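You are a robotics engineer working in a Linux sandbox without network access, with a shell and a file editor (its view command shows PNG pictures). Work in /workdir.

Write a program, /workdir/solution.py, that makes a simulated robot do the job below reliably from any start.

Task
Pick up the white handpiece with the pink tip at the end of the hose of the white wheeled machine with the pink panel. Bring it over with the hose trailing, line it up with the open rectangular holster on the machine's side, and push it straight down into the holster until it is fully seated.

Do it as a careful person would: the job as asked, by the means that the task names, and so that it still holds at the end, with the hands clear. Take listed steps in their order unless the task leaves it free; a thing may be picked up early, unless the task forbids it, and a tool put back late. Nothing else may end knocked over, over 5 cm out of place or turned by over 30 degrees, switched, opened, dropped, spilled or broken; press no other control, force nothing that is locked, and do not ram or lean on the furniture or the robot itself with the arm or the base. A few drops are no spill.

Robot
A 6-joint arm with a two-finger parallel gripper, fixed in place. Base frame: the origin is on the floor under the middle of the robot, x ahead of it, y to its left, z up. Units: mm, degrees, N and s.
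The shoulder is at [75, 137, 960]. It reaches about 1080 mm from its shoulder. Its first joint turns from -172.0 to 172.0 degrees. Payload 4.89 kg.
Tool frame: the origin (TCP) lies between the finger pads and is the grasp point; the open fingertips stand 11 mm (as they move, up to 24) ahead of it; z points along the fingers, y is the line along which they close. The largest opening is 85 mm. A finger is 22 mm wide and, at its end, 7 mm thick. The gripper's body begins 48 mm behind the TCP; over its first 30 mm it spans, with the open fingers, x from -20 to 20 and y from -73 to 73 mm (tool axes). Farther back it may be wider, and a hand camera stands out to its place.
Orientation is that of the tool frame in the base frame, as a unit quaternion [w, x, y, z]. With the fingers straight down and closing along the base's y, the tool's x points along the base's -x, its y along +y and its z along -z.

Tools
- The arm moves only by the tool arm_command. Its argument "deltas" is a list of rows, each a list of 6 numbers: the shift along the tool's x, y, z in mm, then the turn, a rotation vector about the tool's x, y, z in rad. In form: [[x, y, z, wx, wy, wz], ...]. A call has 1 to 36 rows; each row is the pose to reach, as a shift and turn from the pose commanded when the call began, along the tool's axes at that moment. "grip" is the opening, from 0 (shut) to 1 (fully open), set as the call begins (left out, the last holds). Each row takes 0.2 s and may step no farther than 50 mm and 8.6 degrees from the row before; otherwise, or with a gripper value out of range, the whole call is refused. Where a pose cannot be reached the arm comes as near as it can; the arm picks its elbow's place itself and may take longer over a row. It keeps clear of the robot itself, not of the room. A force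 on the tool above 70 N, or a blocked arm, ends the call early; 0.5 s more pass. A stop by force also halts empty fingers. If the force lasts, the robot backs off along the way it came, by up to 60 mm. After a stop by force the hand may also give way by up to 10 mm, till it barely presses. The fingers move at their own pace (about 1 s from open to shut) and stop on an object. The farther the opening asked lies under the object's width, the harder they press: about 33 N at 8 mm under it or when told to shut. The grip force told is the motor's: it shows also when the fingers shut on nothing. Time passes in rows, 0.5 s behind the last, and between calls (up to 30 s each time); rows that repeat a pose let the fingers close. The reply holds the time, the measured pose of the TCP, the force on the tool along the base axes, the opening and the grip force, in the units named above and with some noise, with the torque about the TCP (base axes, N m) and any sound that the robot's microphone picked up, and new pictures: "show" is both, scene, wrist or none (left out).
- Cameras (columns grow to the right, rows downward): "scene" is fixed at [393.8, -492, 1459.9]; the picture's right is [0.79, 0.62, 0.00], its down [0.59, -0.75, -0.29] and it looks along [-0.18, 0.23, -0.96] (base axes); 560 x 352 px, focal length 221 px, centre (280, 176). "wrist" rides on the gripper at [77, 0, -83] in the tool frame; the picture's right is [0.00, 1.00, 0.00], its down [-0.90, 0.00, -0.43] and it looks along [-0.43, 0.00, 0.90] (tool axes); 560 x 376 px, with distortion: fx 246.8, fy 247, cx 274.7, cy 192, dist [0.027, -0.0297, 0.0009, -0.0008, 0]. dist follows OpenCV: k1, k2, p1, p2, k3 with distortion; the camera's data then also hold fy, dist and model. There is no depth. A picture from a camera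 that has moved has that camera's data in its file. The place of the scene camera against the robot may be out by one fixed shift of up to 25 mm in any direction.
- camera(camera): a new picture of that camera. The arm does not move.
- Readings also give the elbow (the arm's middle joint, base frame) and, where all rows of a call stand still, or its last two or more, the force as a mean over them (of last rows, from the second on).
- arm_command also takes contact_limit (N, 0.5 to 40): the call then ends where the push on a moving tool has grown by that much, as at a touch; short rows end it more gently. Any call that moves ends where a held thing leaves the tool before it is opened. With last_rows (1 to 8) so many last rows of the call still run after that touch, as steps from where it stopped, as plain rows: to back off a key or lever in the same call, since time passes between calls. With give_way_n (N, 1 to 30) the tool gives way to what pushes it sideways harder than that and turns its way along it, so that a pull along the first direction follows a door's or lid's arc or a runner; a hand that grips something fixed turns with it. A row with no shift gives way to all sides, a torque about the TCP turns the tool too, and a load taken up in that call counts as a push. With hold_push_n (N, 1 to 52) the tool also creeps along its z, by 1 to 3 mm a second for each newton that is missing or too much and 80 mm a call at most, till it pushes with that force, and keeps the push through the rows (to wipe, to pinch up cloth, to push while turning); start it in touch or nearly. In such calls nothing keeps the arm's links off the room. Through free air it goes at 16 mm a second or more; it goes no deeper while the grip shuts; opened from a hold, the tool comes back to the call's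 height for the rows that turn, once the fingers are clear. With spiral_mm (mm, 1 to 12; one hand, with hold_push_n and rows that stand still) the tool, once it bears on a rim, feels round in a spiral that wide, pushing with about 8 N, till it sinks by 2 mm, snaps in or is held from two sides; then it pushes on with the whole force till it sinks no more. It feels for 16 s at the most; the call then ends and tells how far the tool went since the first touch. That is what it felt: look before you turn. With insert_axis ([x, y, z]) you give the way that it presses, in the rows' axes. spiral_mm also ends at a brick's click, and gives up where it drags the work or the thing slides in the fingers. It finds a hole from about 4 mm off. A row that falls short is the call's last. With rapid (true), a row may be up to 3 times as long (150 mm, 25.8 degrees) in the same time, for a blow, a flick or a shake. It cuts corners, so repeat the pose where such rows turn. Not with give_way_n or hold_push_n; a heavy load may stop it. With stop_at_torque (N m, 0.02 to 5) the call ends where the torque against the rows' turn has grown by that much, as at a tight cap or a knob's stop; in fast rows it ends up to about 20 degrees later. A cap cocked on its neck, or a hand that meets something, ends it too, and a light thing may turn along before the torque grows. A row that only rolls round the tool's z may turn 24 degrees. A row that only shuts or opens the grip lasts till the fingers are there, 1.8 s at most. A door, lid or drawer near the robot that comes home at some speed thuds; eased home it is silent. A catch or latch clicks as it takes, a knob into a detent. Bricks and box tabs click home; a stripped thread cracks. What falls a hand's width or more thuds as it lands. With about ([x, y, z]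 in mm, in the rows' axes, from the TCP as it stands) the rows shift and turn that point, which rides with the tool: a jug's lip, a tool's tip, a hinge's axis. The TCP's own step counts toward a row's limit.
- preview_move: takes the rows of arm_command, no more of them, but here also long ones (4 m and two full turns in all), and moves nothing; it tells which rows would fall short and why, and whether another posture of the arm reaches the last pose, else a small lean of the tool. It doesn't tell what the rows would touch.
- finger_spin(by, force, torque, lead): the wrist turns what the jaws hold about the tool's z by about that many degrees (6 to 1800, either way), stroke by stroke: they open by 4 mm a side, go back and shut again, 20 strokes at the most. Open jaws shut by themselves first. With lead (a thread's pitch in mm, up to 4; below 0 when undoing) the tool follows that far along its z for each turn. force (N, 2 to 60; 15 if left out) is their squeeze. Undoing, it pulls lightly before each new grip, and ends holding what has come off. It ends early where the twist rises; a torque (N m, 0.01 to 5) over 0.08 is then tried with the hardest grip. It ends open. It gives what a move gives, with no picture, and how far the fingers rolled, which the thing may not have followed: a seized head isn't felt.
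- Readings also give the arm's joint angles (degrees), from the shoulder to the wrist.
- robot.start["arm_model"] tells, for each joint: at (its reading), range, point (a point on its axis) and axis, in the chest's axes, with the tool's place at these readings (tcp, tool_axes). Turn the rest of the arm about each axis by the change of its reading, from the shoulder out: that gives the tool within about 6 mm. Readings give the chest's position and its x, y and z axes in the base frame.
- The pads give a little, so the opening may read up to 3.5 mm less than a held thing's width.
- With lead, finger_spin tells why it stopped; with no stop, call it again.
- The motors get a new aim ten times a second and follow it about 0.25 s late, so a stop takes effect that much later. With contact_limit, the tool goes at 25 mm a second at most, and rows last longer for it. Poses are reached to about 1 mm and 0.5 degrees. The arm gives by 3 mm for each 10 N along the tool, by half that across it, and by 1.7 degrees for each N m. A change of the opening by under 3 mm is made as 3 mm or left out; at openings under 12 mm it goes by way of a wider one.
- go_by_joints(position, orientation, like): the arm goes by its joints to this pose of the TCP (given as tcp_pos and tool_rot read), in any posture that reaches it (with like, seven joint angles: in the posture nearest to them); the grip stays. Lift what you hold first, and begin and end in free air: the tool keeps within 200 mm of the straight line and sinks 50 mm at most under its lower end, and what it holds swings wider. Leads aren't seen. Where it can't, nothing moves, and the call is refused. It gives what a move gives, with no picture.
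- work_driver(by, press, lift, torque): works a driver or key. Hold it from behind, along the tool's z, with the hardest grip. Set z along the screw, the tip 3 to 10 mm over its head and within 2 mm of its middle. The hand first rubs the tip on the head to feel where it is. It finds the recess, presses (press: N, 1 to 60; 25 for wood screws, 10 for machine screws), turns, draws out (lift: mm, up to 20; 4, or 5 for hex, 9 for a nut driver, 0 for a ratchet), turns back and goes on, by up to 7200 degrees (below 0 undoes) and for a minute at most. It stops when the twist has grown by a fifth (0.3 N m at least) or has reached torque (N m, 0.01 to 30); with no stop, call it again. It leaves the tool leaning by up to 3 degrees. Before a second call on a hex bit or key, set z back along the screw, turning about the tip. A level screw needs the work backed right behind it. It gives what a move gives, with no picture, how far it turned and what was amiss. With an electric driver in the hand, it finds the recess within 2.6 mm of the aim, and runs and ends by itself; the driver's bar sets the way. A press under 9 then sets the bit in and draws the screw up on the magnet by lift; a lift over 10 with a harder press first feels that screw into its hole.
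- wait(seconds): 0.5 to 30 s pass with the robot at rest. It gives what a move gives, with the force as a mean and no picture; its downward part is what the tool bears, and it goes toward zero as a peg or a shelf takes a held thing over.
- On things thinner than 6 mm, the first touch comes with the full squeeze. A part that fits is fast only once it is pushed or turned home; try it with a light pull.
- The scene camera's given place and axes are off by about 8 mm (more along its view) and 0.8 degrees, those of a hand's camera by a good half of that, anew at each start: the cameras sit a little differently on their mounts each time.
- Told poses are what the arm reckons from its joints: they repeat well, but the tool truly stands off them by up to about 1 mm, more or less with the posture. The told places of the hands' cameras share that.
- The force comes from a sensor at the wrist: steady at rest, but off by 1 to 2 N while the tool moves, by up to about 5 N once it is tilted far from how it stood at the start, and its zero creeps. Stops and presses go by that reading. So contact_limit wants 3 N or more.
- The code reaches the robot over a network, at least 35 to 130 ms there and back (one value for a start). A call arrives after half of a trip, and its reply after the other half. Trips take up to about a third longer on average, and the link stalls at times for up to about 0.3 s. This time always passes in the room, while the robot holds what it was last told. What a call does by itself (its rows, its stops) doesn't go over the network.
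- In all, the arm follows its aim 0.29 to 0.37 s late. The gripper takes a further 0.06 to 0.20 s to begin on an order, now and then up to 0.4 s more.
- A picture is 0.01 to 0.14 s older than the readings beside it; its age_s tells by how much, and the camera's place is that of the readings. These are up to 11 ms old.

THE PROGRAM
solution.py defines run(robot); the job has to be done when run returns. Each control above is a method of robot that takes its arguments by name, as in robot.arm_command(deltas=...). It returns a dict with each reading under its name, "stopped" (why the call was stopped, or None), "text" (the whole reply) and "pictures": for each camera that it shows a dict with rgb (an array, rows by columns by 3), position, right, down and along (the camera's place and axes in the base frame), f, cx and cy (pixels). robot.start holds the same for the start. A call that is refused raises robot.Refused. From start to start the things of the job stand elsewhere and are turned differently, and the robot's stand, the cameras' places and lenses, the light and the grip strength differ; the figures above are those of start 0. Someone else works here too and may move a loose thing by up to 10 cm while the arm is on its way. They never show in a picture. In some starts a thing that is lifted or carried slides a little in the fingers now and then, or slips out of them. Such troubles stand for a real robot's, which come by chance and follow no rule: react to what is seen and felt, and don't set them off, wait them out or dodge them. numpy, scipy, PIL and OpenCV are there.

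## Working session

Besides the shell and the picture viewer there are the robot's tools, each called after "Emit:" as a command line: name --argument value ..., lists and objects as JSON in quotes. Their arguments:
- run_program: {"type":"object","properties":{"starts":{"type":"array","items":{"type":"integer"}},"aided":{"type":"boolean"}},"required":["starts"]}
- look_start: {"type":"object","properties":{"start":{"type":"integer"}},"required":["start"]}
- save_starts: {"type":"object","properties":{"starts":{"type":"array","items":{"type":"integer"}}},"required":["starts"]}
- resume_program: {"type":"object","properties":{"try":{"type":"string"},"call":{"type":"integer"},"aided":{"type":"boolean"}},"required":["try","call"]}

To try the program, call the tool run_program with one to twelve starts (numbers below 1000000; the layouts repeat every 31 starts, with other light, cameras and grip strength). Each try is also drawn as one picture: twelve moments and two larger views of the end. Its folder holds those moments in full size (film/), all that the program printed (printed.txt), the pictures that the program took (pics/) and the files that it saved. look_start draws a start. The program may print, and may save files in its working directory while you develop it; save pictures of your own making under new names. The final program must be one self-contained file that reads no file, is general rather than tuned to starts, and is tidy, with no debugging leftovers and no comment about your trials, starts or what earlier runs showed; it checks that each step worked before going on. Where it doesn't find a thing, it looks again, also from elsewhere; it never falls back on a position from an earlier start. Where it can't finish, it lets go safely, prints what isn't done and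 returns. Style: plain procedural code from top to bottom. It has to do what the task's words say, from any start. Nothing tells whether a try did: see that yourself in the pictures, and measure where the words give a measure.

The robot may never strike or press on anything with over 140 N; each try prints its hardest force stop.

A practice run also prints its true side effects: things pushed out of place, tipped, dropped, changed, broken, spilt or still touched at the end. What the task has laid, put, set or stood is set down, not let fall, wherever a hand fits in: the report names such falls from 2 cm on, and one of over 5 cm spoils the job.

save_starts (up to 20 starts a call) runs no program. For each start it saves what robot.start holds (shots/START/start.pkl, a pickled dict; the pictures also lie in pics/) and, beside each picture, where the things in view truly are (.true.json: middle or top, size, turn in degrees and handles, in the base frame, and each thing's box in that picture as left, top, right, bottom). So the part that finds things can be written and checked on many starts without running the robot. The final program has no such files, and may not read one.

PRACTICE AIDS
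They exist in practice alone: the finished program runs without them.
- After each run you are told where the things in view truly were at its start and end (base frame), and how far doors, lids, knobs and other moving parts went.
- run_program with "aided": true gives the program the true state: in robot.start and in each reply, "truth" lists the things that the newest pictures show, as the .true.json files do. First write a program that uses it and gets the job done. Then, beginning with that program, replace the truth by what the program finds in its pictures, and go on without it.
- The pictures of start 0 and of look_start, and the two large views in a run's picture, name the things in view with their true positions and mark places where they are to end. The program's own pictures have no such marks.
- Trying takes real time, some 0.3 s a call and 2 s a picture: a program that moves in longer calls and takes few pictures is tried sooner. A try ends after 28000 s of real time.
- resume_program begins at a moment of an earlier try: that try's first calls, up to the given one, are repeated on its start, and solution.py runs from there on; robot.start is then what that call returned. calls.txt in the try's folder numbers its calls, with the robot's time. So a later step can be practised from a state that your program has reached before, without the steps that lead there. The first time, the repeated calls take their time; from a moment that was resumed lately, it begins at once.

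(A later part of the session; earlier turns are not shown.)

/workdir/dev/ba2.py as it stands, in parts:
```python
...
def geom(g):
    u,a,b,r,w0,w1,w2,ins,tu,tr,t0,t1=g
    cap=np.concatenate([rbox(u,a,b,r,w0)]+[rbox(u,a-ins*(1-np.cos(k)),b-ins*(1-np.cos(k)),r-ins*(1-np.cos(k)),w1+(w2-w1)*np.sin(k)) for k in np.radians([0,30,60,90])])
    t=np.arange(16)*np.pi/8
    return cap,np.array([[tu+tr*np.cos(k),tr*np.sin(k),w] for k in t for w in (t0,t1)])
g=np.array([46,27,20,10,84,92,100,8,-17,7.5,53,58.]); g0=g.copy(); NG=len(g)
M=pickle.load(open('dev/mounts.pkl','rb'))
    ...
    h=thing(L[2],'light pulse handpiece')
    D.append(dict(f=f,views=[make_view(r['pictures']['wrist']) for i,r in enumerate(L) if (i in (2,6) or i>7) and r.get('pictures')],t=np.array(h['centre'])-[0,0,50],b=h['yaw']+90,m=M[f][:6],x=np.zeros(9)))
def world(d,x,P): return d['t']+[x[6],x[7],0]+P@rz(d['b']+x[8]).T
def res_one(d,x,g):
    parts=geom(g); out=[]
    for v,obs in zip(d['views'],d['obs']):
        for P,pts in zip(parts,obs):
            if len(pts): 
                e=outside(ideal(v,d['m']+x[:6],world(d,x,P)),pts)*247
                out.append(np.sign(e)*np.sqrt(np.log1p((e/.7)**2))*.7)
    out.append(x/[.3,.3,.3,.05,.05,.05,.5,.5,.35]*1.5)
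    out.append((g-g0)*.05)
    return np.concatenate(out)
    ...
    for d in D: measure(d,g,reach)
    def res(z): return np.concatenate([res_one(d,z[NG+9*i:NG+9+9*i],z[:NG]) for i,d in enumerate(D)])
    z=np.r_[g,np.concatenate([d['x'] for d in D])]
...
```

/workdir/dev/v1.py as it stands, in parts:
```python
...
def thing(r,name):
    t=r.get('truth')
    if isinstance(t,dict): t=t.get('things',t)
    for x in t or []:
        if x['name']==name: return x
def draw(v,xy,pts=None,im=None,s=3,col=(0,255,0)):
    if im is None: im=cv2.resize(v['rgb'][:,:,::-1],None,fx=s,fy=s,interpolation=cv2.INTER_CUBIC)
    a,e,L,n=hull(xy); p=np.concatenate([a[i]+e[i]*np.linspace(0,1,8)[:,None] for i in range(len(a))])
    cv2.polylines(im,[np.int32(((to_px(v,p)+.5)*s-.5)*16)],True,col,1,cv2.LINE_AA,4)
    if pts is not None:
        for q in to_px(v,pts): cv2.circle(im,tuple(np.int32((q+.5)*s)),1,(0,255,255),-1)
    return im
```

```bash
cd /workdir; cat > dev/part1.py <<'EOF'
"""Take the handpiece off its table and seat it in the holster of the light-pulse machine.

Everything is found with the wrist camera. The pink panel and its screen give the machine's
holster and the error of the camera's mount; the pink cap and trigger give the handpiece.
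Poses are 4 x 4 matrices; units are mm, degrees and N.
"""
import itertools
from types import SimpleNamespace

import cv2
import numpy as np
from scipy.optimize import least_squares
from scipy.spatial.transform import Rotation


# ---------------------------------------------------------------- frames

def frame(place=(0, 0, 0), yaw=0.0, pitch=0.0, roll=0.0):
    """A pose; a positive pitch raises its x axis."""
    pose = np.eye(4)
    pose[:3, :3] = Rotation.from_euler("ZYX", [yaw, -pitch, roll], degrees=True).as_matrix()
    pose[:3, 3] = place
    return pose


def angles(pose):
    """The yaw, pitch and roll of a pose."""
    return Rotation.from_matrix(pose[:3, :3]).as_euler("ZYX", degrees=True) * [1, -1, 1]


def apply(pose, points):
    return np.asarray(points, float) @ pose[:3, :3].T + pose[:3, 3]


def relative(base, pose):
    return np.linalg.inv(base) @ pose


def wrap(angle, lowest=-180.0):
    return (angle - lowest) % 360 + lowest


# ---------------------------------------------------------------- shapes

def on_panel(xs, ys, lifts=(0,)):
    return np.array([[x, y, 47 + 0.371 * x + lift] for x in xs for y in ys for lift in lifts])


def rounded_ring(middle, half_length, half_width, radius, height):
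    return [[middle + i * (half_length - radius + radius * np.cos(t)),
             j * (half_width - radius + radius * np.sin(t)), height]
            for t in np.radians([0, 30, 60, 90]) for i in (1, -1) for j in (1, -1)]


# The machine's frame lies in the middle of the holster's floor, x along the holster toward the
# machine's back, y toward the machine.
HOLSTER_HEIGHT = 779.0
SCREEN = on_panel((-63.8, 17.8), (156.9, 286.9), (0, 0.7))
PANEL = on_panel((-119.6, 53.5), (97.3, 346.6))

# The handpiece's frame lies in the middle of its underside, x toward the head, z up.
CAP = np.array(rounded_ring(48.3, 26.8, 18.7, 10.9, 86.5) + rounded_ring(48.3, 26.6, 18.7, 10.9, 93.4)
               + rounded_ring(48.3, 25.1, 17.2, 9.4, 97.4) + rounded_ring(48.3, 21.0, 13.1, 5.3, 100.4))
TRIGGER = np.array(rounded_ring(-16.5, 7.8, 7.8, 7.8, 58.1) + rounded_ring(-16.5, 7.8, 7.8, 7.8, 60.3))
CAP_AREA = 1950.0

# A model lists convex parts, the nearest first: corners, colour map, and the least drop of that
# map across the part's outline (below zero for a rise).
MACHINE = [(SCREEN, "pink", -8), (PANEL, "pink", 8)]
HANDPIECE = [(CAP, "tint", 0.08), (TRIGGER, "tint", 0.08)]


# ---------------------------------------------------------------- pictures

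def make_view(picture):
    rgb = cv2.GaussianBlur(picture["rgb"].astype(np.float32), (0, 0), 0.8)
    pink, grey = rgb @ np.float32([0.35, -1, 0.65]), rgb.mean(2)
    camera = frame(picture["position"])
    axes = np.array([picture["right"], picture["down"], picture["along"]], float).T
    camera[:3, :3] = Rotation.from_matrix(axes).as_matrix()
    lens = np.array([[picture["f"], 0, picture["cx"]], [0, picture.get("fy", picture["f"]), picture["cy"]], [0, 0, 1.0]])
    return dict(pink=pink, tint=pink / (grey + 15), grey=grey, camera=camera, lens=lens, f=picture["f"],
                dist=np.array(picture.get("dist", np.zeros(5)), float))


def project(view, mount, pose, points):
    """Where a thing's points appear, as undistorted slopes from the camera's axis."""
    seen = apply(relative(view["camera"] @ mount, pose), points)
    return seen[..., :2] / np.maximum(seen[..., 2:], 5)


def sample(view, colour, slopes):
    """A colour map's values at these slopes; NaN outside the picture."""
    x, y = slopes[..., 0], slopes[..., 1]
    k1, k2, p1, p2, k3 = view["dist"]
    r2 = np.minimum(x * x + y * y, 2.5)
    gain = 1 + r2 * (k1 + r2 * (k2 + r2 * k3))
    (fx, _, cx), (_, fy, cy), _ = view["lens"]
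    columns = cx + fx * (x * gain + 2 * p1 * x * y + p2 * (r2 + 2 * x * x))
    rows = cy + fy * (y * gain + 2 * p2 * x * y + p1 * (r2 + 2 * y * y))
    return cv2.remap(view[colour], np.float32(columns), np.float32(rows), cv2.INTER_LINEAR,
                     borderMode=cv2.BORDER_CONSTANT, borderValue=float("nan"))


def outlines(view, mask, least_area):
    """The outlines of a mask's patches that lie wholly in the picture, as slopes, largest first."""
    mask = cv2.morphologyEx(np.uint8(mask), cv2.MORPH_OPEN, np.ones((3, 3), np.uint8))
    found = []
    contours = cv2.findContours(mask, cv2.RETR_EXTERNAL, cv2.CHAIN_APPROX_NONE)[0]
    for contour in sorted(contours, key=cv2.contourArea, reverse=True):
        x, y, width, height = cv2.boundingRect(contour)
        whole = x > 0 and y > 0 and x + width < mask.shape[1] and y + height < mask.shape[0]
        if whole and cv2.contourArea(contour) >= least_area:
            found.append(cv2.undistortPoints(np.float64(contour), view["lens"], view["dist"])[:, 0])
    return found


def at_height(view, mount, slopes, height):
    """Where the rays with these slopes reach a height."""
    camera = view["camera"] @ mount
    rays = np.insert(slopes, 2, 1, axis=-1) @ camera[:3, :3].T
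    return camera[:3, 3] + rays * (height - camera[2, 3]) / np.minimum(rays[..., 2:], -1e-3)


def hull(points):
    """The corners, sides and outward normals of the convex outline of flat points."""
    corners = points[cv2.convexHull(np.float32(points), returnPoints=False).ravel()]
    sides = np.roll(corners, -1, 0) - corners
    normals = sides[:, ::-1] * [1, -1] / (np.linalg.norm(sides, axis=1, keepdims=True) + 1e-12)
    return corners, sides, normals


def outside(shape, points):
    """How far points lie outside the convex outline of a flat shape."""
    corners, _, normals = hull(shape)
    return (points @ normals.T - (corners * normals).sum(1)).max(1)


def trace(view, shape, colour, drop, reach, covers):
    """Edge points within reach (px) of a shape's outline, and the number of places looked at."""
    corners, sides, normals = hull(shape)
    ends = np.r_[0, np.cumsum(np.linalg.norm(sides, axis=1))]
    along = np.arange(0, ends[-1], max(3 / view["f"], ends[-1] / 160))
    side = np.searchsorted(ends, along, "right") - 1
    places = corners[side] + sides[side] * ((along - ends[side]) / np.diff(ends)[side])[:, None]
    normals = normals[side] / view["f"]
    steps = np.arange(-reach - 1.5, reach + 1.6, 0.5)
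    profiles = sample(view, colour, places[:, None] + normals[:, None] * steps[:, None])
    visible = np.isfinite(profiles[:, len(steps) // 2])
    for cover in covers:
        visible &= outside(cover, places) > 3 / view["f"]
    drops = np.nan_to_num(profiles[:, :-4] - profiles[:, 4:]) / drop
    best = drops[:, 1:-1].argmax(1) + 1
    before, peak, after = (drops[np.arange(len(best)), best + k] for k in (-1, 0, 1))
    offsets = steps[best + 2] + 0.25 * (after - before) / np.maximum(2 * peak - before - after, 1e-6)
    good = visible & (peak > 1) & (peak >= before) & (peak >= after)
    return (places + normals * offsets[:, None])[good], visible.sum()


def fit(marks, pose, mount, slack, blur):
    """Lay outlines on marks (view, corners, points), heeding little what is off by over blur px.

    slack tells how far the pose may well be out in x, y, z, yaw, pitch and roll, and, with six
    numbers more, the camera's mount. Returns the pose, the mount and each point's miss in px.
    """
    slack = np.r_[slack, np.zeros(12 - len(slack))]

    def shifted(shares):
        shift = np.zeros(12)
        shift[slack > 0] = shares * slack[slack > 0]
        return pose @ frame(shift[:3], *shift[3:6]), mount @ frame(shift[6:9], *shift[9:])

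    def misses(new_pose, new_mount):
        return np.concatenate([outside(project(view, new_mount, new_pose, corners), points) * view["f"]
                               for view, corners, points in marks])

    def costs(shares):
        miss = misses(*shifted(shares)) / blur
        return np.r_[np.sign(miss) * np.sqrt(np.log1p(miss * miss)), shares]

    result = shifted(least_squares(costs, np.zeros(np.count_nonzero(slack)), max_nfev=25, ftol=1e-4).x)
    return *result, misses(*result)


def refine(views, model, pose, mount, slack, reaches=(10, 5, 3)):
    """Fit a model to the edges near it. Returns pose, mount and the share of its outline found."""
    for reach in reaches:
        marks, looked = [], 0
        for view in views:
            shapes = [project(view, mount, pose, corners) for corners, _, _ in model]
            for k, (corners, colour, drop) in enumerate(model):
                points, count = trace(view, shapes[k], colour, drop, reach, shapes[:k])
                marks.append((view, corners, points))
                looked += count
        if sum(len(points) for _, _, points in marks) < 25:
            return pose, mount, 0.0
        pose, mount, misses = fit(marks, pose, mount, slack, reach / 4)
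    return pose, mount, np.sum(np.abs(misses) < 1.5) / looked


def spot_machine(view):
    """The machine's frame from a dark screen set in pink, or None."""
    mount, slack = np.eye(4), (40, 40, 0, 20, 0, 0)
    middle = SCREEN.mean(0)
    pink = view["tint"] > 0.2
    if pink.sum() < 500:
        return None
    best, best_share = None, 0.5
    for outline in outlines(view, ~pink & (view["grey"] < 0.35 * np.median(view["grey"][pink])), 300):
        flat = at_height(view, mount, outline, HOLSTER_HEIGHT + middle[2])
        centre, size, turn = cv2.minAreaRect(np.float32(flat[:, :2]))
        if not (45 < min(size) < 130 and 100 < max(size) < 190):
            continue
        for yaw in turn + 90 * np.arange(4):
            guess = frame([*centre, HOLSTER_HEIGHT], yaw) @ frame([-middle[0], -middle[1], 0])
            guess = fit([(view, SCREEN, outline[::3])], guess, mount, slack, 4)[0]
            guess, _, share = refine([view], MACHINE, guess, mount, (10, 10, 4, 5, 1, 1))
            if share > best_share:
                best, best_share = frame([*guess[:2, 3], HOLSTER_HEIGHT], angles(guess)[0]), share
    return best


def spot_handpiece(view, mount, lean=0):
    """The handpiece's frame from a pink cap with the trigger behind it, or None."""
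    camera = view["camera"] @ mount
    patches = outlines(view, view["tint"] > 0.25, 12)[:12]
    areas = [cv2.contourArea(np.float32(hull(patch)[0])) for patch in patches]
    cap_middle, trigger_middle = CAP.mean(0), TRIGGER.mean(0)
    slack = (30, 30, 30, 15, lean, lean)
    best, best_share = None, 0.6
    for (cap, cap_area), (trigger, trigger_area) in itertools.permutations(zip(patches, areas), 2):
        if not 0.02 < trigger_area / cap_area < 0.22:
            continue
        ray = np.r_[cap.mean(0), 1]
        head = apply(camera, ray * np.sqrt(CAP_AREA / cap_area * np.linalg.norm(ray)))
        axis = head - at_height(view, mount, trigger.mean(0), head[2] - cap_middle[2] + trigger_middle[2])
        if not 35 < np.linalg.norm(axis[:2]) < 100:
            continue
        guess = frame(head, np.degrees(np.arctan2(axis[1], axis[0]))) @ frame(-cap_middle)
        guess = fit([(view, CAP, cap[::2]), (view, TRIGGER, trigger)], guess, mount, slack, 3)[0]
        guess, _, share = refine([view], HANDPIECE, guess, mount, slack, (4, 3))
        if share > best_share:
            best, best_share = guess, share
    return best


def hose_score(view, mount, piece, side):
    """How well the picture shows a tube that curls from the tail to the left (1) or right (-1)."""
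    along = np.arange(0, 240, 4.0)
    curls = itertools.product(np.radians(np.arange(90, 200, 8)), np.geomspace(15, 130, 14), np.arange(5, 55, 6))
    bend, ease, lead = np.array(list(curls)).T[..., None]
    heading = bend * (1 - np.exp(-np.maximum(along - lead, 0) / ease))
    x, y = -90 - 4 * np.cumsum(np.cos(heading), 1), 4 * np.cumsum(np.sin(heading), 1)
    z = np.broadcast_to(15 + 26 * np.exp(-along / 90), x.shape)

    def contrast(offset):
        lines = [np.stack([x + k * np.sin(heading), side * (y + k * np.cos(heading)), z], -1)
                 for k in (offset - 2.5, offset + 2.5)]
        inner, outer = (np.log(sample(view, "grey", project(view, mount, piece, line)) + 10) for line in lines)
        return np.tanh(np.abs(cv2.blur(np.nan_to_num(outer - inner), (7, 1))) / 0.15)

    return (np.sqrt(contrast(11) * contrast(-11)) - 0.5 * contrast(0))[:, 8:].mean(1).max()
EOF
cat > dev/t1.py <<'EOF'
import sys,pickle,glob,json,time; sys.path.insert(0,'dev')
from part1 import *
from v1 import thing
np.set_printoptions(precision=1,suppress=True,linewidth=200)
I=np.eye(4)
def errs(v,r):
    o=[]
    t0=time.time(); M=spot_machine(v); t1=time.time(); H=spot_handpiece(v,I); t2=time.time()
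    h=thing(r,'handpiece holster'); p=thing(r,'light pulse handpiece')
    o.append('M '+('-' if M is None else '?' if not h else str(np.r_[M[:2,3]-h['top'][:2],wrap(angles(M)[0]-h['yaw']-90)])))
    o.append('H '+(('-' if p else 'n/a') if H is None else '?%s'%H[:3,3] if not p else str(np.r_[apply(H,[0,0,50])-p['centre'],wrap(angles(H)[0]-p['yaw']-90)])))
    return '%-24s %-32s %.1f %.1f'%(*o,t1-t0,t2-t1)
for s in range(20):
    r=pickle.load(open('shots/%d/start.pkl'%s,'rb')); r['truth']=json.load(open(glob.glob('shots/%d/pics/*wrist.true.json'%s)[0]))
    f=sorted(glob.glob('runs/00[89]_start%d/log.pkl'%s)+glob.glob('runs/01[0-3]_start%d/log.pkl'%s))[-1]; L=pickle.load(open(f,'rb')); L=[x for x in L if x.get('pictures')]
    print('%2d'%s,' | '.join(errs(make_view(x['pictures']['wrist']),x) for x in (r,L[0],L[1])))
EOF
python3 dev/t1.py
```

```text
 0 M [ 5.2 -0.9  0.5]       H -                              0.4 0.1 | M -                      H [ 3.4 -3.7 -6.6 -0. ]          0.1 0.0 | M -                      H [ 1.7 -1.8 -3.7  0.1]          0.0 0.0
 1 M [7.2 6.8 0.1]          H -                              0.4 0.0 | M [7.  5.9 0.1]          H [ 10.4  -0.3 -18.    0.3]      0.4 0.0 | M -                      H [ 5.2  7.3 -1.9 -0.2]          0.0 0.0
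 2 M [-3.  -2.1  0.5]       H -                              0.3 0.1 | M -                      H [  0.9  -2.3 -10.4  -0. ]      0.0 0.0 | M -                      H [ 2.4 -4.3  0.6  0.8]          0.0 0.0
 3 M [-7.2  0.2  0.1]       H -                              0.4 0.0 | M -                      H [-3.5 -1.1 -1.6 -0.4]          0.0 0.0 | M -                      H [ 0.7  6.7  5.  -0.3]          0.0 0.0
 4 M [-0.7  1.  -0.6]       H -                              0.4 0.0 | M -                      H [  1.8  -1.6 -23.2  -0.3]      0.1 0.0 | M -                      H [  1.   -3.6 -14.8  -0. ]      0.0 0.0
 5 M [-0.3  0.4  0.4]       H [ 1.4 -1.7 -5.1 -0.1]          0.3 0.0 | M -                      H [ 0.7 -0.1 -7.2  0.6]          0.1 0.0 | M -                      H [-0.1  0.9 -2.4  0.6]          0.0 0.0
 6 M -                      H [-2.5  2.3 -9.9 -1.4]          0.0 0.0 | M -                      H [-5.2  1.5 -6.9 -1.4]          0.0 0.0 | M -                      H [-3.8  4.2 -3.6  0. ]          0.0 0.0
 7 M [-10.1  -9.6  -1.2]    H [ -5.4 -27.2 -21.2  -1.7]      0.5 0.1 | M -                      H [  1.1  -9.1 -21.2  -1.4]      0.0 0.0 | M -                      H [ -4.4   5.7 -10.1  -1.4]      0.0 0.0
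 8 M [ 0.2 -4.8 -0.4]       H [-0.  -5.7 -0.6  0.2]          0.5 0.2 | M -                      H [ 0.5 -6.1 -6.2  0.5]          0.1 0.0 | M -                      H [ 0.3 -4.4 -3.2  0.5]          0.0 0.0
 9 M -                      H -                              0.1 0.0 | M -                      H [ 8.2 -9.6 -3.5 -1.2]          0.0 0.0 | M -                      H [ 4.5 -2.6  4.1 -1.2]          0.0 0.0
10 M -                      H -                              0.0 0.0 | M [-2.2 -2.1  0.3]       H [-1.  -5.4 -7.1 -1. ]          0.4 0.0 | M -                      H [-2.4 -1.  -3.1 -0.4]          0.0 0.0
11 M -                      H -                              0.0 0.0 | M [-0.1 -4.   0. ]       H [  0.4 -10.4 -16.1   0.3]      0.4 0.1 | M -                      H [-1.4 -3.7 -9.6  0.1]          0.0 0.0
12 M -                      H -                              0.0 0.0 | M -                      H [  4.   -8.9 -20.5  -0.8]      0.1 0.0 | M -                      H [-3.  -4.1 -9.4 -0.4]          0.0 0.0
13 M [-1.9 -2.6  0.7]       H [  5.5 -10.7 -11.4  -0. ]      0.5 0.1 | M [-4.1 -2.8  0.5]       H [  5.   -6.9 -13.9   0.6]      0.5 0.0 | M -                      H [-0.3  3.5 -3.9  0.5]          0.0 0.0
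14 M -                      H -                              0.0 0.0 | M [-0.4 -2.1 -0.6]       H [  1.6  -5.5 -11.   -0.3]      0.5 0.0 | M -                      H [-2.3  2.2 -1.1 -0.1]          0.0 0.0
15 M -                      H [  9.3 -10.8 -18.   -0.3]      0.1 0.3 | M -                      H [  2.9  -6.7 -13.5  -0.5]      0.0 0.0 | M -                      H [-3.8 -0.4 -3.5 -1.3]          0.0 0.0
16 M -                      H [  6.4  -5.6 -18.3   0.2]      0.0 0.0 | M -                      H [ 10.5  -4.3 -25.9   0.1]      0.0 0.0 | M -                      H [  1.4  -1.5 -12.    0.3]      0.0 0.0
17 M [-3.4 -0.2 -0.3]       H -                              0.4 0.0 | M -                      H [  1.3  -1.4 -16.5  -1.4]      0.0 0.0 | M -                      H [-2.7  0.7 -6.  -0.9]          0.0 0.0
18 M [ 0.  -1.1  0.2]       H -                              0.5 0.0 | M [ 0.5 -1.   0.1]       H [  3.3  -5.3 -12.3   0.3]      0.4 0.0 | M -                      H [ 0.  -0.1 -3.9 -0.5]          0.0 0.0
19 M -                      H -                              0.1 0.0 | M [-2.6 -1.8  0.4]       H [  5.1  -6.4 -14.5  -0.2]      0.4 0.0 | M -                      H [ 0.7  4.3 -3.6  0.5]          0.0 0.0
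```

```bash
cd /workdir; sed -e 's/e=outside(ideal(v,d\[.m.\]+x\[:6\],world(d,x,P)),pts)\*247/&+g[12]+x[9]/' -e 's/u,a,b,r,w0,w1,w2,ins,tu,tr,t0,t1=g/u,a,b,r,w0,w1,w2,ins,tu,tr,t0,t1=g[:12]/' -e 's/-17,7.5,53,58.\]/-17,7.5,53,58.,0]/' -e 's/np.zeros(9)/np.zeros(10)/; s/NG+9\*i:NG+9+9\*i/NG+10*i:NG+10+10*i/g; s/,.5,.5,.35\]/,.5,.5,.35,.3]/' dev/ba2.py > dev/ba3.py; (python3 dev/ba3.py pink > /tmp/p) & python3 dev/ba3.py tint > /tmp/t; wait; tail -n 13 /tmp/p /tmp/t
```

```text
==> /tmp/p <==
[ 48.32  27.47  19.52  11.91  87.54  92.49 104.73  18.68 -16.76   8.02
  57.97  60.19   0.34] 0.4496409682448113
runs/014_start31/log.pkl [-0.35 -0.11 -0.49 -0.01  0.03  0.01 -0.23 -0.39 -0.18  0.01]
runs/014_start32/log.pkl [-0.3  -0.51 -0.34 -0.04  0.04 -0.01  0.5  -0.15 -0.39 -0.03]
runs/014_start33/log.pkl [-0.38 -0.06 -0.    0.    0.02  0.05  0.41 -0.17  0.41 -0.04]
runs/014_start35/log.pkl [-0.06 -0.05 -0.63  0.01 -0.    0.    0.46 -0.01  0.11 -0.09]
runs/014_start36/log.pkl [-0.67 -0.19  0.67  0.02  0.05  0.05  0.23  0.8   0.04  0.1 ]
runs/014_start41/log.pkl [-0.11 -0.07  0.31  0.02 -0.01  0.02 -0.24  0.13 -0.33  0.01]
runs/014_start42/log.pkl [-0.45  0.03  0.2   0.02  0.03  0.03 -0.26 -0.06  0.1   0.  ]
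runs/014_start44/log.pkl [-0.75 -0.19 -0.16 -0.    0.07  0.09 -0.03 -0.36  0.27  0.  ]
runs/014_start46/log.pkl [-0.01 -0.27 -0.16 -0.05  0.   -0.01 -0.44 -0.63 -0.2  -0.01]
runs/014_start49/log.pkl [-0.3  -0.06 -0.05  0.02  0.03  0.06 -0.25 -0.13 -0.18  0.05]
[-0.34 -0.15 -0.07 -0.    0.03  0.03  0.02 -0.1  -0.04  0.  ]

==> /tmp/t <==
[ 48.28  27.06  19.05  11.2   86.82  92.96 101.67  11.9  -16.61   7.99
  57.15  60.3    0.5 ] 0.48440533922903084
runs/014_start31/log.pkl [-0.32 -0.12 -0.29 -0.03  0.03  0.   -0.29 -0.4  -0.24  0.06]
runs/014_start32/log.pkl [-0.23 -0.37 -0.36 -0.03  0.03 -0.02  0.45 -0.22 -0.52 -0.05]
runs/014_start33/log.pkl [-0.31 -0.02  0.09 -0.01  0.01  0.04  0.37 -0.14  0.41 -0.  ]
runs/014_start35/log.pkl [-0.07  0.02 -0.66  0.   -0.    0.01  0.56 -0.04  0.31 -0.07]
runs/014_start36/log.pkl [-0.71 -0.19  0.35  0.01  0.06  0.06  0.18  0.8   0.16 -0.12]
runs/014_start41/log.pkl [-0.12 -0.05  0.35 -0.    0.    0.03 -0.24  0.06 -0.26  0.09]
runs/014_start42/log.pkl [-0.44  0.13  0.01  0.02  0.03  0.03 -0.29 -0.07  0.11  0.01]
runs/014_start44/log.pkl [-0.71 -0.04 -0.1   0.02  0.07  0.09 -0.03 -0.29  0.36 -0.05]
runs/014_start46/log.pkl [ 0.05 -0.27  0.12 -0.04 -0.01 -0.02 -0.37 -0.57 -0.37 -0.02]
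runs/014_start49/log.pkl [-0.3  -0.08  0.04  0.01  0.03  0.05 -0.15 -0.12 -0.28  0.17]
[-0.32 -0.1  -0.05 -0.01  0.03  0.03  0.02 -0.1  -0.03  0.  ]
```

```bash
cd /workdir; python3 - <<'EOF'
s=open('dev/part1.py').read()
old=s[s.index('CAP = np.array'):s.index('CAP_AREA')]
new='''CAP = np.array(rounded_ring(48.3, 27.1, 19.0, 11.2, 86.6) + rounded_ring(48.3, 27.1, 19.0, 11.2, 93.0)
               + rounded_ring(48.3, 25.5, 17.4, 9.6, 97.3) + rounded_ring(48.3, 21.1, 13.1, 5.2, 100.4))
TRIGGER = np.array(rounded_ring(-16.6, 8, 8, 8, 57.2) + rounded_ring(-16.6, 8, 8, 8, 60.3))
'''
s=s.replace(old,new)
s=s.replace('''    good = visible & (peak > 1)''','''    if colour == "tint":
        offsets += 0.5  # dividing by the brightness draws an edge toward the darker, pink side
    good = visible & (peak > 1)''')
open('dev/part1.py','w').write(s)
EOF
cat > dev/t2.py <<'EOF'
import sys,pickle,glob,json,time; sys.path.insert(0,'dev')
from part1 import *
from v1 import thing
np.set_printoptions(precision=1,suppress=True,linewidth=200)
I=np.eye(4); GRIP=np.array([33,0,63.])
def tool(r):
    T=frame(r['tcp_pos']); T[:3,:3]=Rotation.from_quat(np.roll(r['tool_rot'],-1)).as_matrix(); return T
def in_hand(view,mount,exp):
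    best,bs=None,0
    for n,(sink,pitch) in enumerate(itertools.product((0,-10),(0,12,-12,24,-24,-36))):
        g=exp@frame(GRIP+[0,0,sink],pitch=pitch)@frame(-GRIP)
        p,_,sh=refine([view],HANDPIECE,g,mount,(15,1,15,2,15,2),(24,10,4))
        if sh>bs: best,bs=p,sh
        if bs>.7: break
    return best,bs,n
for f in sorted(glob.glob('runs/01[0-3]_*/log.pkl'))[int(sys.argv[1])::2]:
    L=pickle.load(open(f,'rb')); L=[x for x in L if x.get('pictures')]
    h=thing(L[1],'light pulse handpiece'); H=frame(np.array(h['centre'])-[0,0,50],h['yaw']+90)
    vs=[make_view(x['pictures']['wrist']) for x in L]
    _,m,sh=refine(vs[:2],HANDPIECE,H,I,(.3,.3,0,.3,0,0,3,3,3,.3,.3,.3))
    flip=180*(np.cos(np.radians(angles(tool(L[1]))[0]-180-h['yaw']-90))<0)
    G=np.linalg.inv(frame(GRIP,flip+180,0,180)); o=[]
    for x,v in list(zip(L,vs))[2:6]:
        h=thing(x,'light pulse handpiece')
        if not h or not 46<x['gripper_width']<53: continue
        t0=time.time(); p,sh,n=in_hand(v,m,tool(x)@G)
        if p is None: o.append('none'); continue
        o.append('%s %3.0f/%2d %.2f n%d'%(np.round(apply(p,[0,0,50])-h['centre']).astype(int),angles(p)[1],h['tilt'],sh,n))
    print(f[5:16],flip,' | '.join(o))
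EOF
(python3 dev/t2.py 0 > /tmp/a) & python3 dev/t2.py 1 > /tmp/b; wait; sort /tmp/a /tmp/b
```

```text
010_start0/ 0 [-2  0 -5]   1/ 0 0.73 n0 | [ 1  1 -4]   8/ 8 0.76 n0 | [  6   1 -11] -44/50 0.70 n11 | [  6   0 -22] -28/48 0.49 n11
010_start11 0 [0 0 0]   1/ 0 0.74 n0 | [-1  1  1]  13/15 0.75 n0 | [-1  1  0]  -0/ 0 0.71 n0 | [-1  1  0]   0/ 0 0.75 n0
010_start13 0 [ 0  0 -2]   2/ 0 0.69 n11 | [ 0  0 -1]   1/ 2 0.72 n0 | [-1  0 -2]   0/ 0 0.70 n0 | [ 0  0 -1]  -0/ 0 0.73 n0
010_start15 0 [ 0  1 -1]  -1/ 0 0.76 n0 | [-1  0  0]   9/ 9 0.78 n0 | [-1  0 -2]  -2/ 0 0.71 n0 | [-1  0 -2]  -1/ 0 0.77 n0
010_start16 0 [-1  1  0]   0/ 0 0.72 n0 | [0 0 1]  14/16 0.75 n0 | [0 0 0]  -1/ 0 0.67 n11 | [ 0 -1  0]   1/ 0 0.76 n0
010_start17 0 [ 0  0 -1]   2/ 1 0.76 n0 | [  4   2 -15] -28/41 0.61 n11 | [ 0  0 -2]   1/ 0 0.72 n0 | [ 0  0 -1]  -1/ 1 0.71 n0
010_start18 0 [ 0  1 -1]   2/ 1 0.78 n0 | [-2  0  0]   5/ 4 0.77 n0 | [-3  0 -1]  -1/ 0 0.69 n11 | [-3  0 -1]  -2/ 0 0.81 n0
010_start5/ 0 [ 0 -1  0]   6/ 5 0.74 n0 | [1 0 1]  13/14 0.73 n0 | [ 1 -1 -1]   1/ 0 0.72 n1 | [ 1  0 -1]   1/ 1 0.83 n0
010_start8/ 0 [ 1  0 -2]   2/ 0 0.76 n0 | [0 0 0]   7/ 7 0.78 n0 | [ 0  0 -2]  -0/ 0 0.73 n0 | [ 0  0 -2]   1/ 0 0.75 n0
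010_start9/ 0 
011_start0/ 180 [ 0  1 -1]   1/ 1 0.82 n0 | [-1  0  2]   8/ 9 0.67 n11 | [-3  0  1]  -2/ 0 0.71 n2 | [-3  0  1]  -1/ 0 0.68 n11
011_start1/ 180 [-2 -2  0]   2/ 0 0.74 n0 | [-2  1  5]   5/ 9 0.65 n11 | [-1  1  2]  -2/ 0 0.72 n6 | [-1  1  2]  -2/ 1 0.71 n0
011_start17 180 [-2  0 -2]   3/ 1 0.79 n0 | [1 0 0]   3/ 3 0.70 n3 | [-2 -1  2]  -3/ 0 0.72 n1 | [ 0  0 -1]  -1/ 1 0.67 n11
012_start10 0 [ 0  0 -1]   2/ 1 0.75 n0 | [0 0 1]  10/10 0.73 n0 | [ 0  0 -1]   0/ 0 0.73 n0 | [ 1  0 -1]   0/ 0 0.74 n0
012_start12 0 [ 0  0 -1]   2/ 0 0.73 n0 | [ 0  0 -3] -43/47 0.77 n5 | [ 4  1 -9] -24/30 0.51 n11 | [-4 -1 -1] -31/29 0.58 n11
012_start14 0 [ 0  1 -1]   2/ 1 0.71 n0 | [ 0  0 -2]   0/ 1 0.70 n0 | [-1  0 -1]  -1/ 2 0.75 n0 | [-1  0 -1]  -2/ 2 0.78 n0
012_start18 180 [1 0 0]   0/ 0 0.80 n0 | [-3  0  2]   9/11 0.75 n0 | [-5  0  3]  -3/ 0 0.74 n0 | [-4  0  2]  -3/ 1 0.68 n11
012_start19 0 [ 0  0 -2]   2/ 1 0.70 n9 | [-1  1  0]   2/ 3 0.72 n0 | [-1  1 -1]  -0/ 0 0.71 n1 | [-1  1 -2]  -0/ 1 0.80 n0
012_start2/ 0 [ 0 -1 -3]   0/ 0 0.73 n0 | [-1 -2 -2]  -5/ 3 0.74 n0 | [-1 -1 -2]  -4/ 3 0.74 n0
012_start3/ 0 [ 0  1 -2]   2/ 0 0.82 n0 | [-1  1 -2] -13/11 0.72 n0 | [ 0  1 -2]  -2/ 3 0.72 n0 | [ 0  1 -2]   1/ 1 0.73 n0
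012_start4/ 0 [ 0  1 -1]   3/ 0 0.65 n11 | [-2  1 -1] -11/ 1 0.67 n11 | [-3  0 -1] -11/ 0 0.69 n11 | [ 1  0 -1]  -1/ 1 0.71 n0
012_start6/ 180 [ 0  0 -1]   2/ 1 0.88 n0 | [-1 -1  0] -15/14 0.71 n2 | [-2  0  2]  -4/ 2 0.71 n0
013_start12 180 
013_start13 180 [ 3  1 -1]   3/ 0 0.74 n0 | [-3 -2  1]  12/12 0.47 n11 | [-3 -1 -2]   3/ 0 0.75 n0 | [-3 -1 -1]   3/ 0 0.75 n0
013_start14 180 [ 1  2 -1]   2/ 0 0.82 n0 | [ 6  0 11]   5/15 0.50 n11 | [-5  0 -3]   4/ 0 0.83 n0 | [-4  0 -2]   3/ 1 0.71 n0
013_start19 180 [ 3  1 -1]   4/ 2 0.69 n11 | [-14   1  -4]  31/23 0.56 n11 | [-4  0 -3]   5/ 0 0.72 n0 | [-2  1 -1]   5/ 0 0.72 n0
013_start3/ 180 [ 0  1 -1]   3/ 0 0.74 n0 | [ 1 -1  2]   9/11 0.62 n11 | [-2 -1 -2]   3/ 0 0.84 n0 | [-2 -1 -3]   3/ 1 0.76 n0
013_start4/ 180 [ 0  1 -1]   2/ 0 0.86 n0 | [-2 -1  2]  12/13 0.57 n11 | [-4 -1 -2]   3/ 0 0.91 n0 | [-2 -1 -1]   1/ 0 0.79 n0
013_start7/ 180 [ 0  2 -1]   4/ 1 0.81 n0 | [-2 -1  0]  13/12 0.54 n11 | [-2 -1 -2]   4/ 0 0.80 n0 | [-3 -2 -1]   4/ 0 0.79 n0
013_start9/ 180 [-2 -1 -3]   3/ 0 0.81 n0 | [-1  1  2]  12/15 0.68 n11 | [-2  1  2]  -3/ 0 0.70 n11 | [ 2  0 -2]  -0/ 1 0.75 n0
```

```bash
cd /workdir; cat > dev/show.py <<'EOF'
import sys; sys.path.insert(0,'dev')
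from part1 import *
import v1
def overlay(pic,mount,pose,model,s=2,reach=4,gain=1.4):
    v=make_view(pic); w=v1.make_view(pic)
    im=np.clip(cv2.resize(pic['rgb'][:,:,::-1],None,fx=s,fy=s,interpolation=cv2.INTER_CUBIC)*gain,0,255).astype(np.uint8)
    shapes=[project(v,mount,pose,m[0]) for m in model]
    for k,m in enumerate(model):
        pts,_=trace(v,shapes[k],m[1],m[2],reach,shapes[:k]); im=v1.draw(w,shapes[k],pts if len(pts) else None,im,s=s)
    return im
EOF
python3 - <<'EOF'
import sys; sys.argv=['',"1000"]
exec(open('dev/t2.py').read())
from show import overlay
ims=[]
for f,k in (('013_start14',3),('013_start19',3),('013_start13',3),('013_start4',4),('012_start4',3),('012_start4',4),('011_start1',3),('013_start9',4)):
    L=pickle.load(open('runs/%s/log.pkl'%f,'rb')); L=[x for x in L if x.get('pictures')]
    h=thing(L[1],'light pulse handpiece'); H=frame(np.array(h['centre'])-[0,0,50],h['yaw']+90)
    vs=[make_view(x['pictures']['wrist']) for x in L]
    _,m,sh=refine(vs[:2],HANDPIECE,H,I,(.3,.3,0,.3,0,0,3,3,3,.3,.3,.3))
    flip=180*(np.cos(np.radians(angles(tool(L[1]))[0]-180-h['yaw']-90))<0)
    G=np.linalg.inv(frame(GRIP,flip+180,0,180))
    p,sh,n=in_hand(vs[k],m,tool(L[k])@G)
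    ims.append(overlay(L[k]['pictures']['wrist'],m,p,HANDPIECE)[100:,300:800])
cv2.imwrite('dev/a.png',np.vstack([np.hstack(ims[:4]),np.hstack(ims[4:])]))
EOF
```

```text
(no output)
```

View /workdir/dev/a.png

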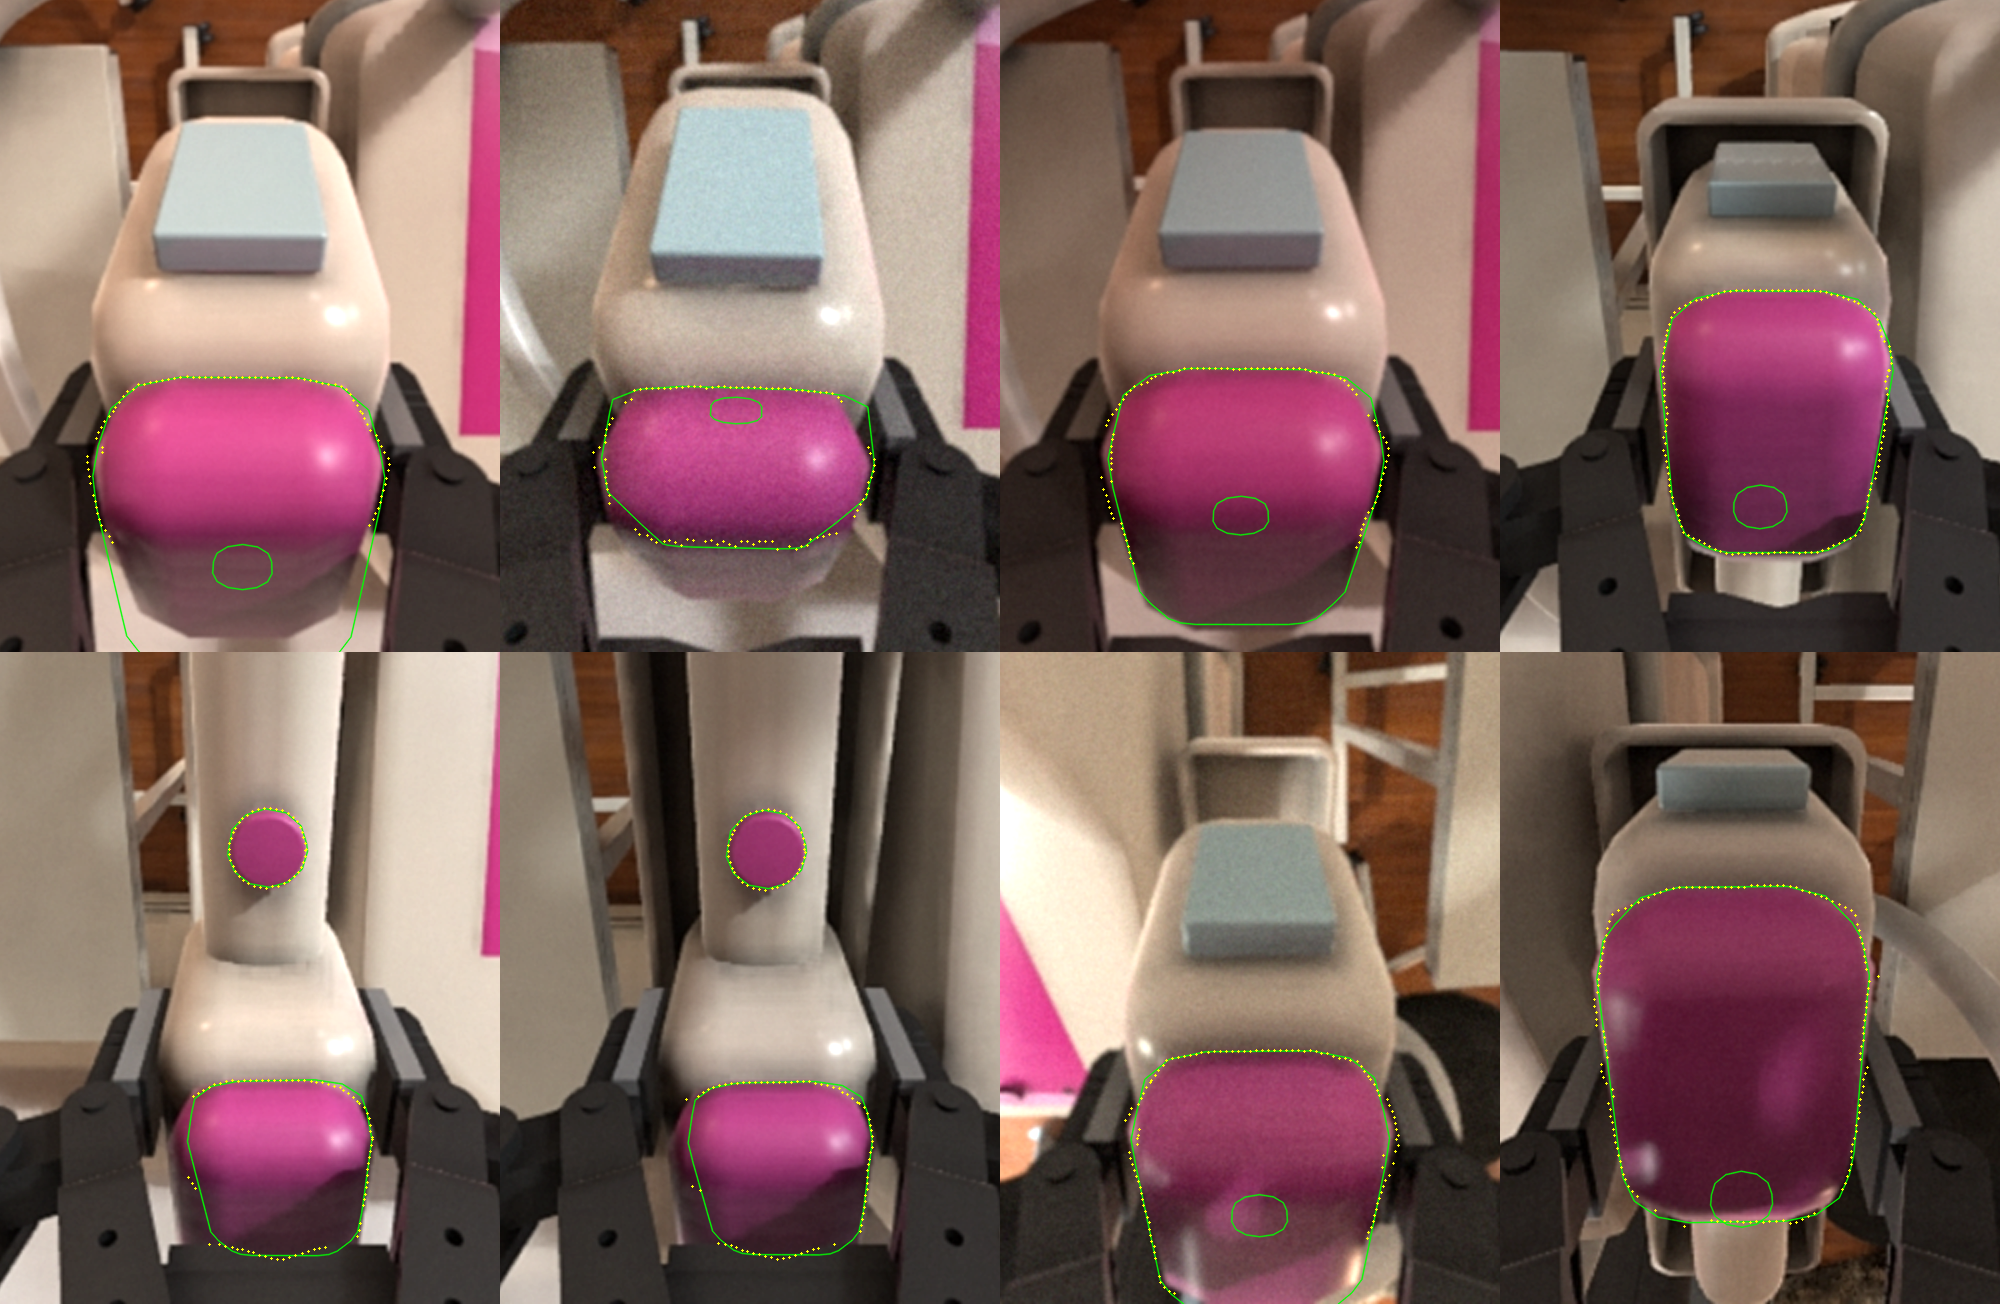

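```bash
cd /workdir; python3 - <<'EOF'
s=open('dev/part1.py').read()
s=s.replace('''    return dict(pink=pink, tint=pink / (grey + 15), grey=grey, camera=camera, lens=lens, f=picture["f"],
                dist=np.array(picture.get("dist", np.zeros(5)), float))''','''    return dict(pink=pink, tint=pink / (grey + 15), blue=rgb @ np.float32([-1, 0.5, 0.5]) / (grey + 15), grey=grey,
                camera=camera, lens=lens, f=picture["f"], dist=np.array(picture.get("dist", np.zeros(5)), float))''')
s=s.replace('''    visible = np.isfinite(profiles[:, len(steps) // 2])
''','''    visible = np.isfinite(profiles[:, len(steps) // 2]) & (places[:, 1] < CLEAR_SLOPE)
''')
s=s.replace('''CAP_AREA = 1950.0
''','''WINDOW = np.array(list(itertools.product((83, 90), (-15, 15), (25, 65))), float)
CAP_AREA = 1950.0
CLEAR_SLOPE = 0.42  # farther down in the wrist picture the hand hides things
''')
open('dev/part1.py','w').write(s)
EOF
cat > dev/ba4.py <<'EOF'
import sys,pickle,glob; sys.path.insert(0,'dev')
from part1 import *
from v1 import thing
from show import overlay
np.set_printoptions(precision=2,suppress=True,linewidth=200)
I=np.eye(4); M=pickle.load(open('dev/mounts.pkl','rb'))
D=[]
for f in sorted(glob.glob('runs/014_*/log.pkl')):
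    L=pickle.load(open(f,'rb')); h=thing(L[2],'light pulse handpiece'); H=frame(np.array(h['centre'])-[0,0,50],h['yaw']+90)
    m=frame(M[f][:3]); m[:3,:3]=Rotation.from_rotvec(np.radians(M[f][3:6])).as_matrix()
    ps=[r['pictures']['wrist'] for i,r in enumerate(L) if i>7 and r.get('pictures')]; vs=[make_view(p) for p in ps]
    H,m,sh=refine(vs,HANDPIECE,H,m,(1,1,.3,.5,0,0,.3,.3,.3,.05,.05,.05),(4,3))
    for p,v in zip(ps,vs):
        c=relative(H,v['camera'])[:3,3]
        if c[0]>20: D.append((p,v,m,H))
box=lambda g: np.array(list(itertools.product(g[:2],(-g[2],g[2]),g[3:])),float)
g=np.array([83,90,14,28,66.])
for reach in (10,6,3,3):
    obs=[trace(v,project(v,m,H,box(g)),'blue',.06,reach,[project(v,m,H,CAP)])[0] for p,v,m,H in D]
    r=least_squares(lambda g:np.concatenate([outside(project(v,m,H,box(g)),o)*247 for (p,v,m,H),o in zip(D,obs)]),g,loss='cauchy',f_scale=reach/5); g=r.x; print(g,len(r.fun),np.median(np.abs(r.fun)))
ims=[overlay(p,m,H,HANDPIECE+[(box(g),'blue',.06)],s=3)[100:600,500:1100] for p,v,m,H in D if p['position'][2]<880][:12]
cv2.imwrite('dev/a.png',np.vstack([np.hstack(ims[i:i+3]) for i in (0,3,6)]))
EOF
python3 dev/ba4.py
```

```text
[83.75 89.66 11.79 60.38 72.82] 1151 0.49521171694085925
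[83.71 89.92 11.73 68.99 72.68] 1214 0.42982681135187545
[83.76 90.11 11.7  70.73 72.82] 1168 0.38560357926167044
[83.78 90.12 11.69 70.81 72.88] 1173 0.39291003209675546
```

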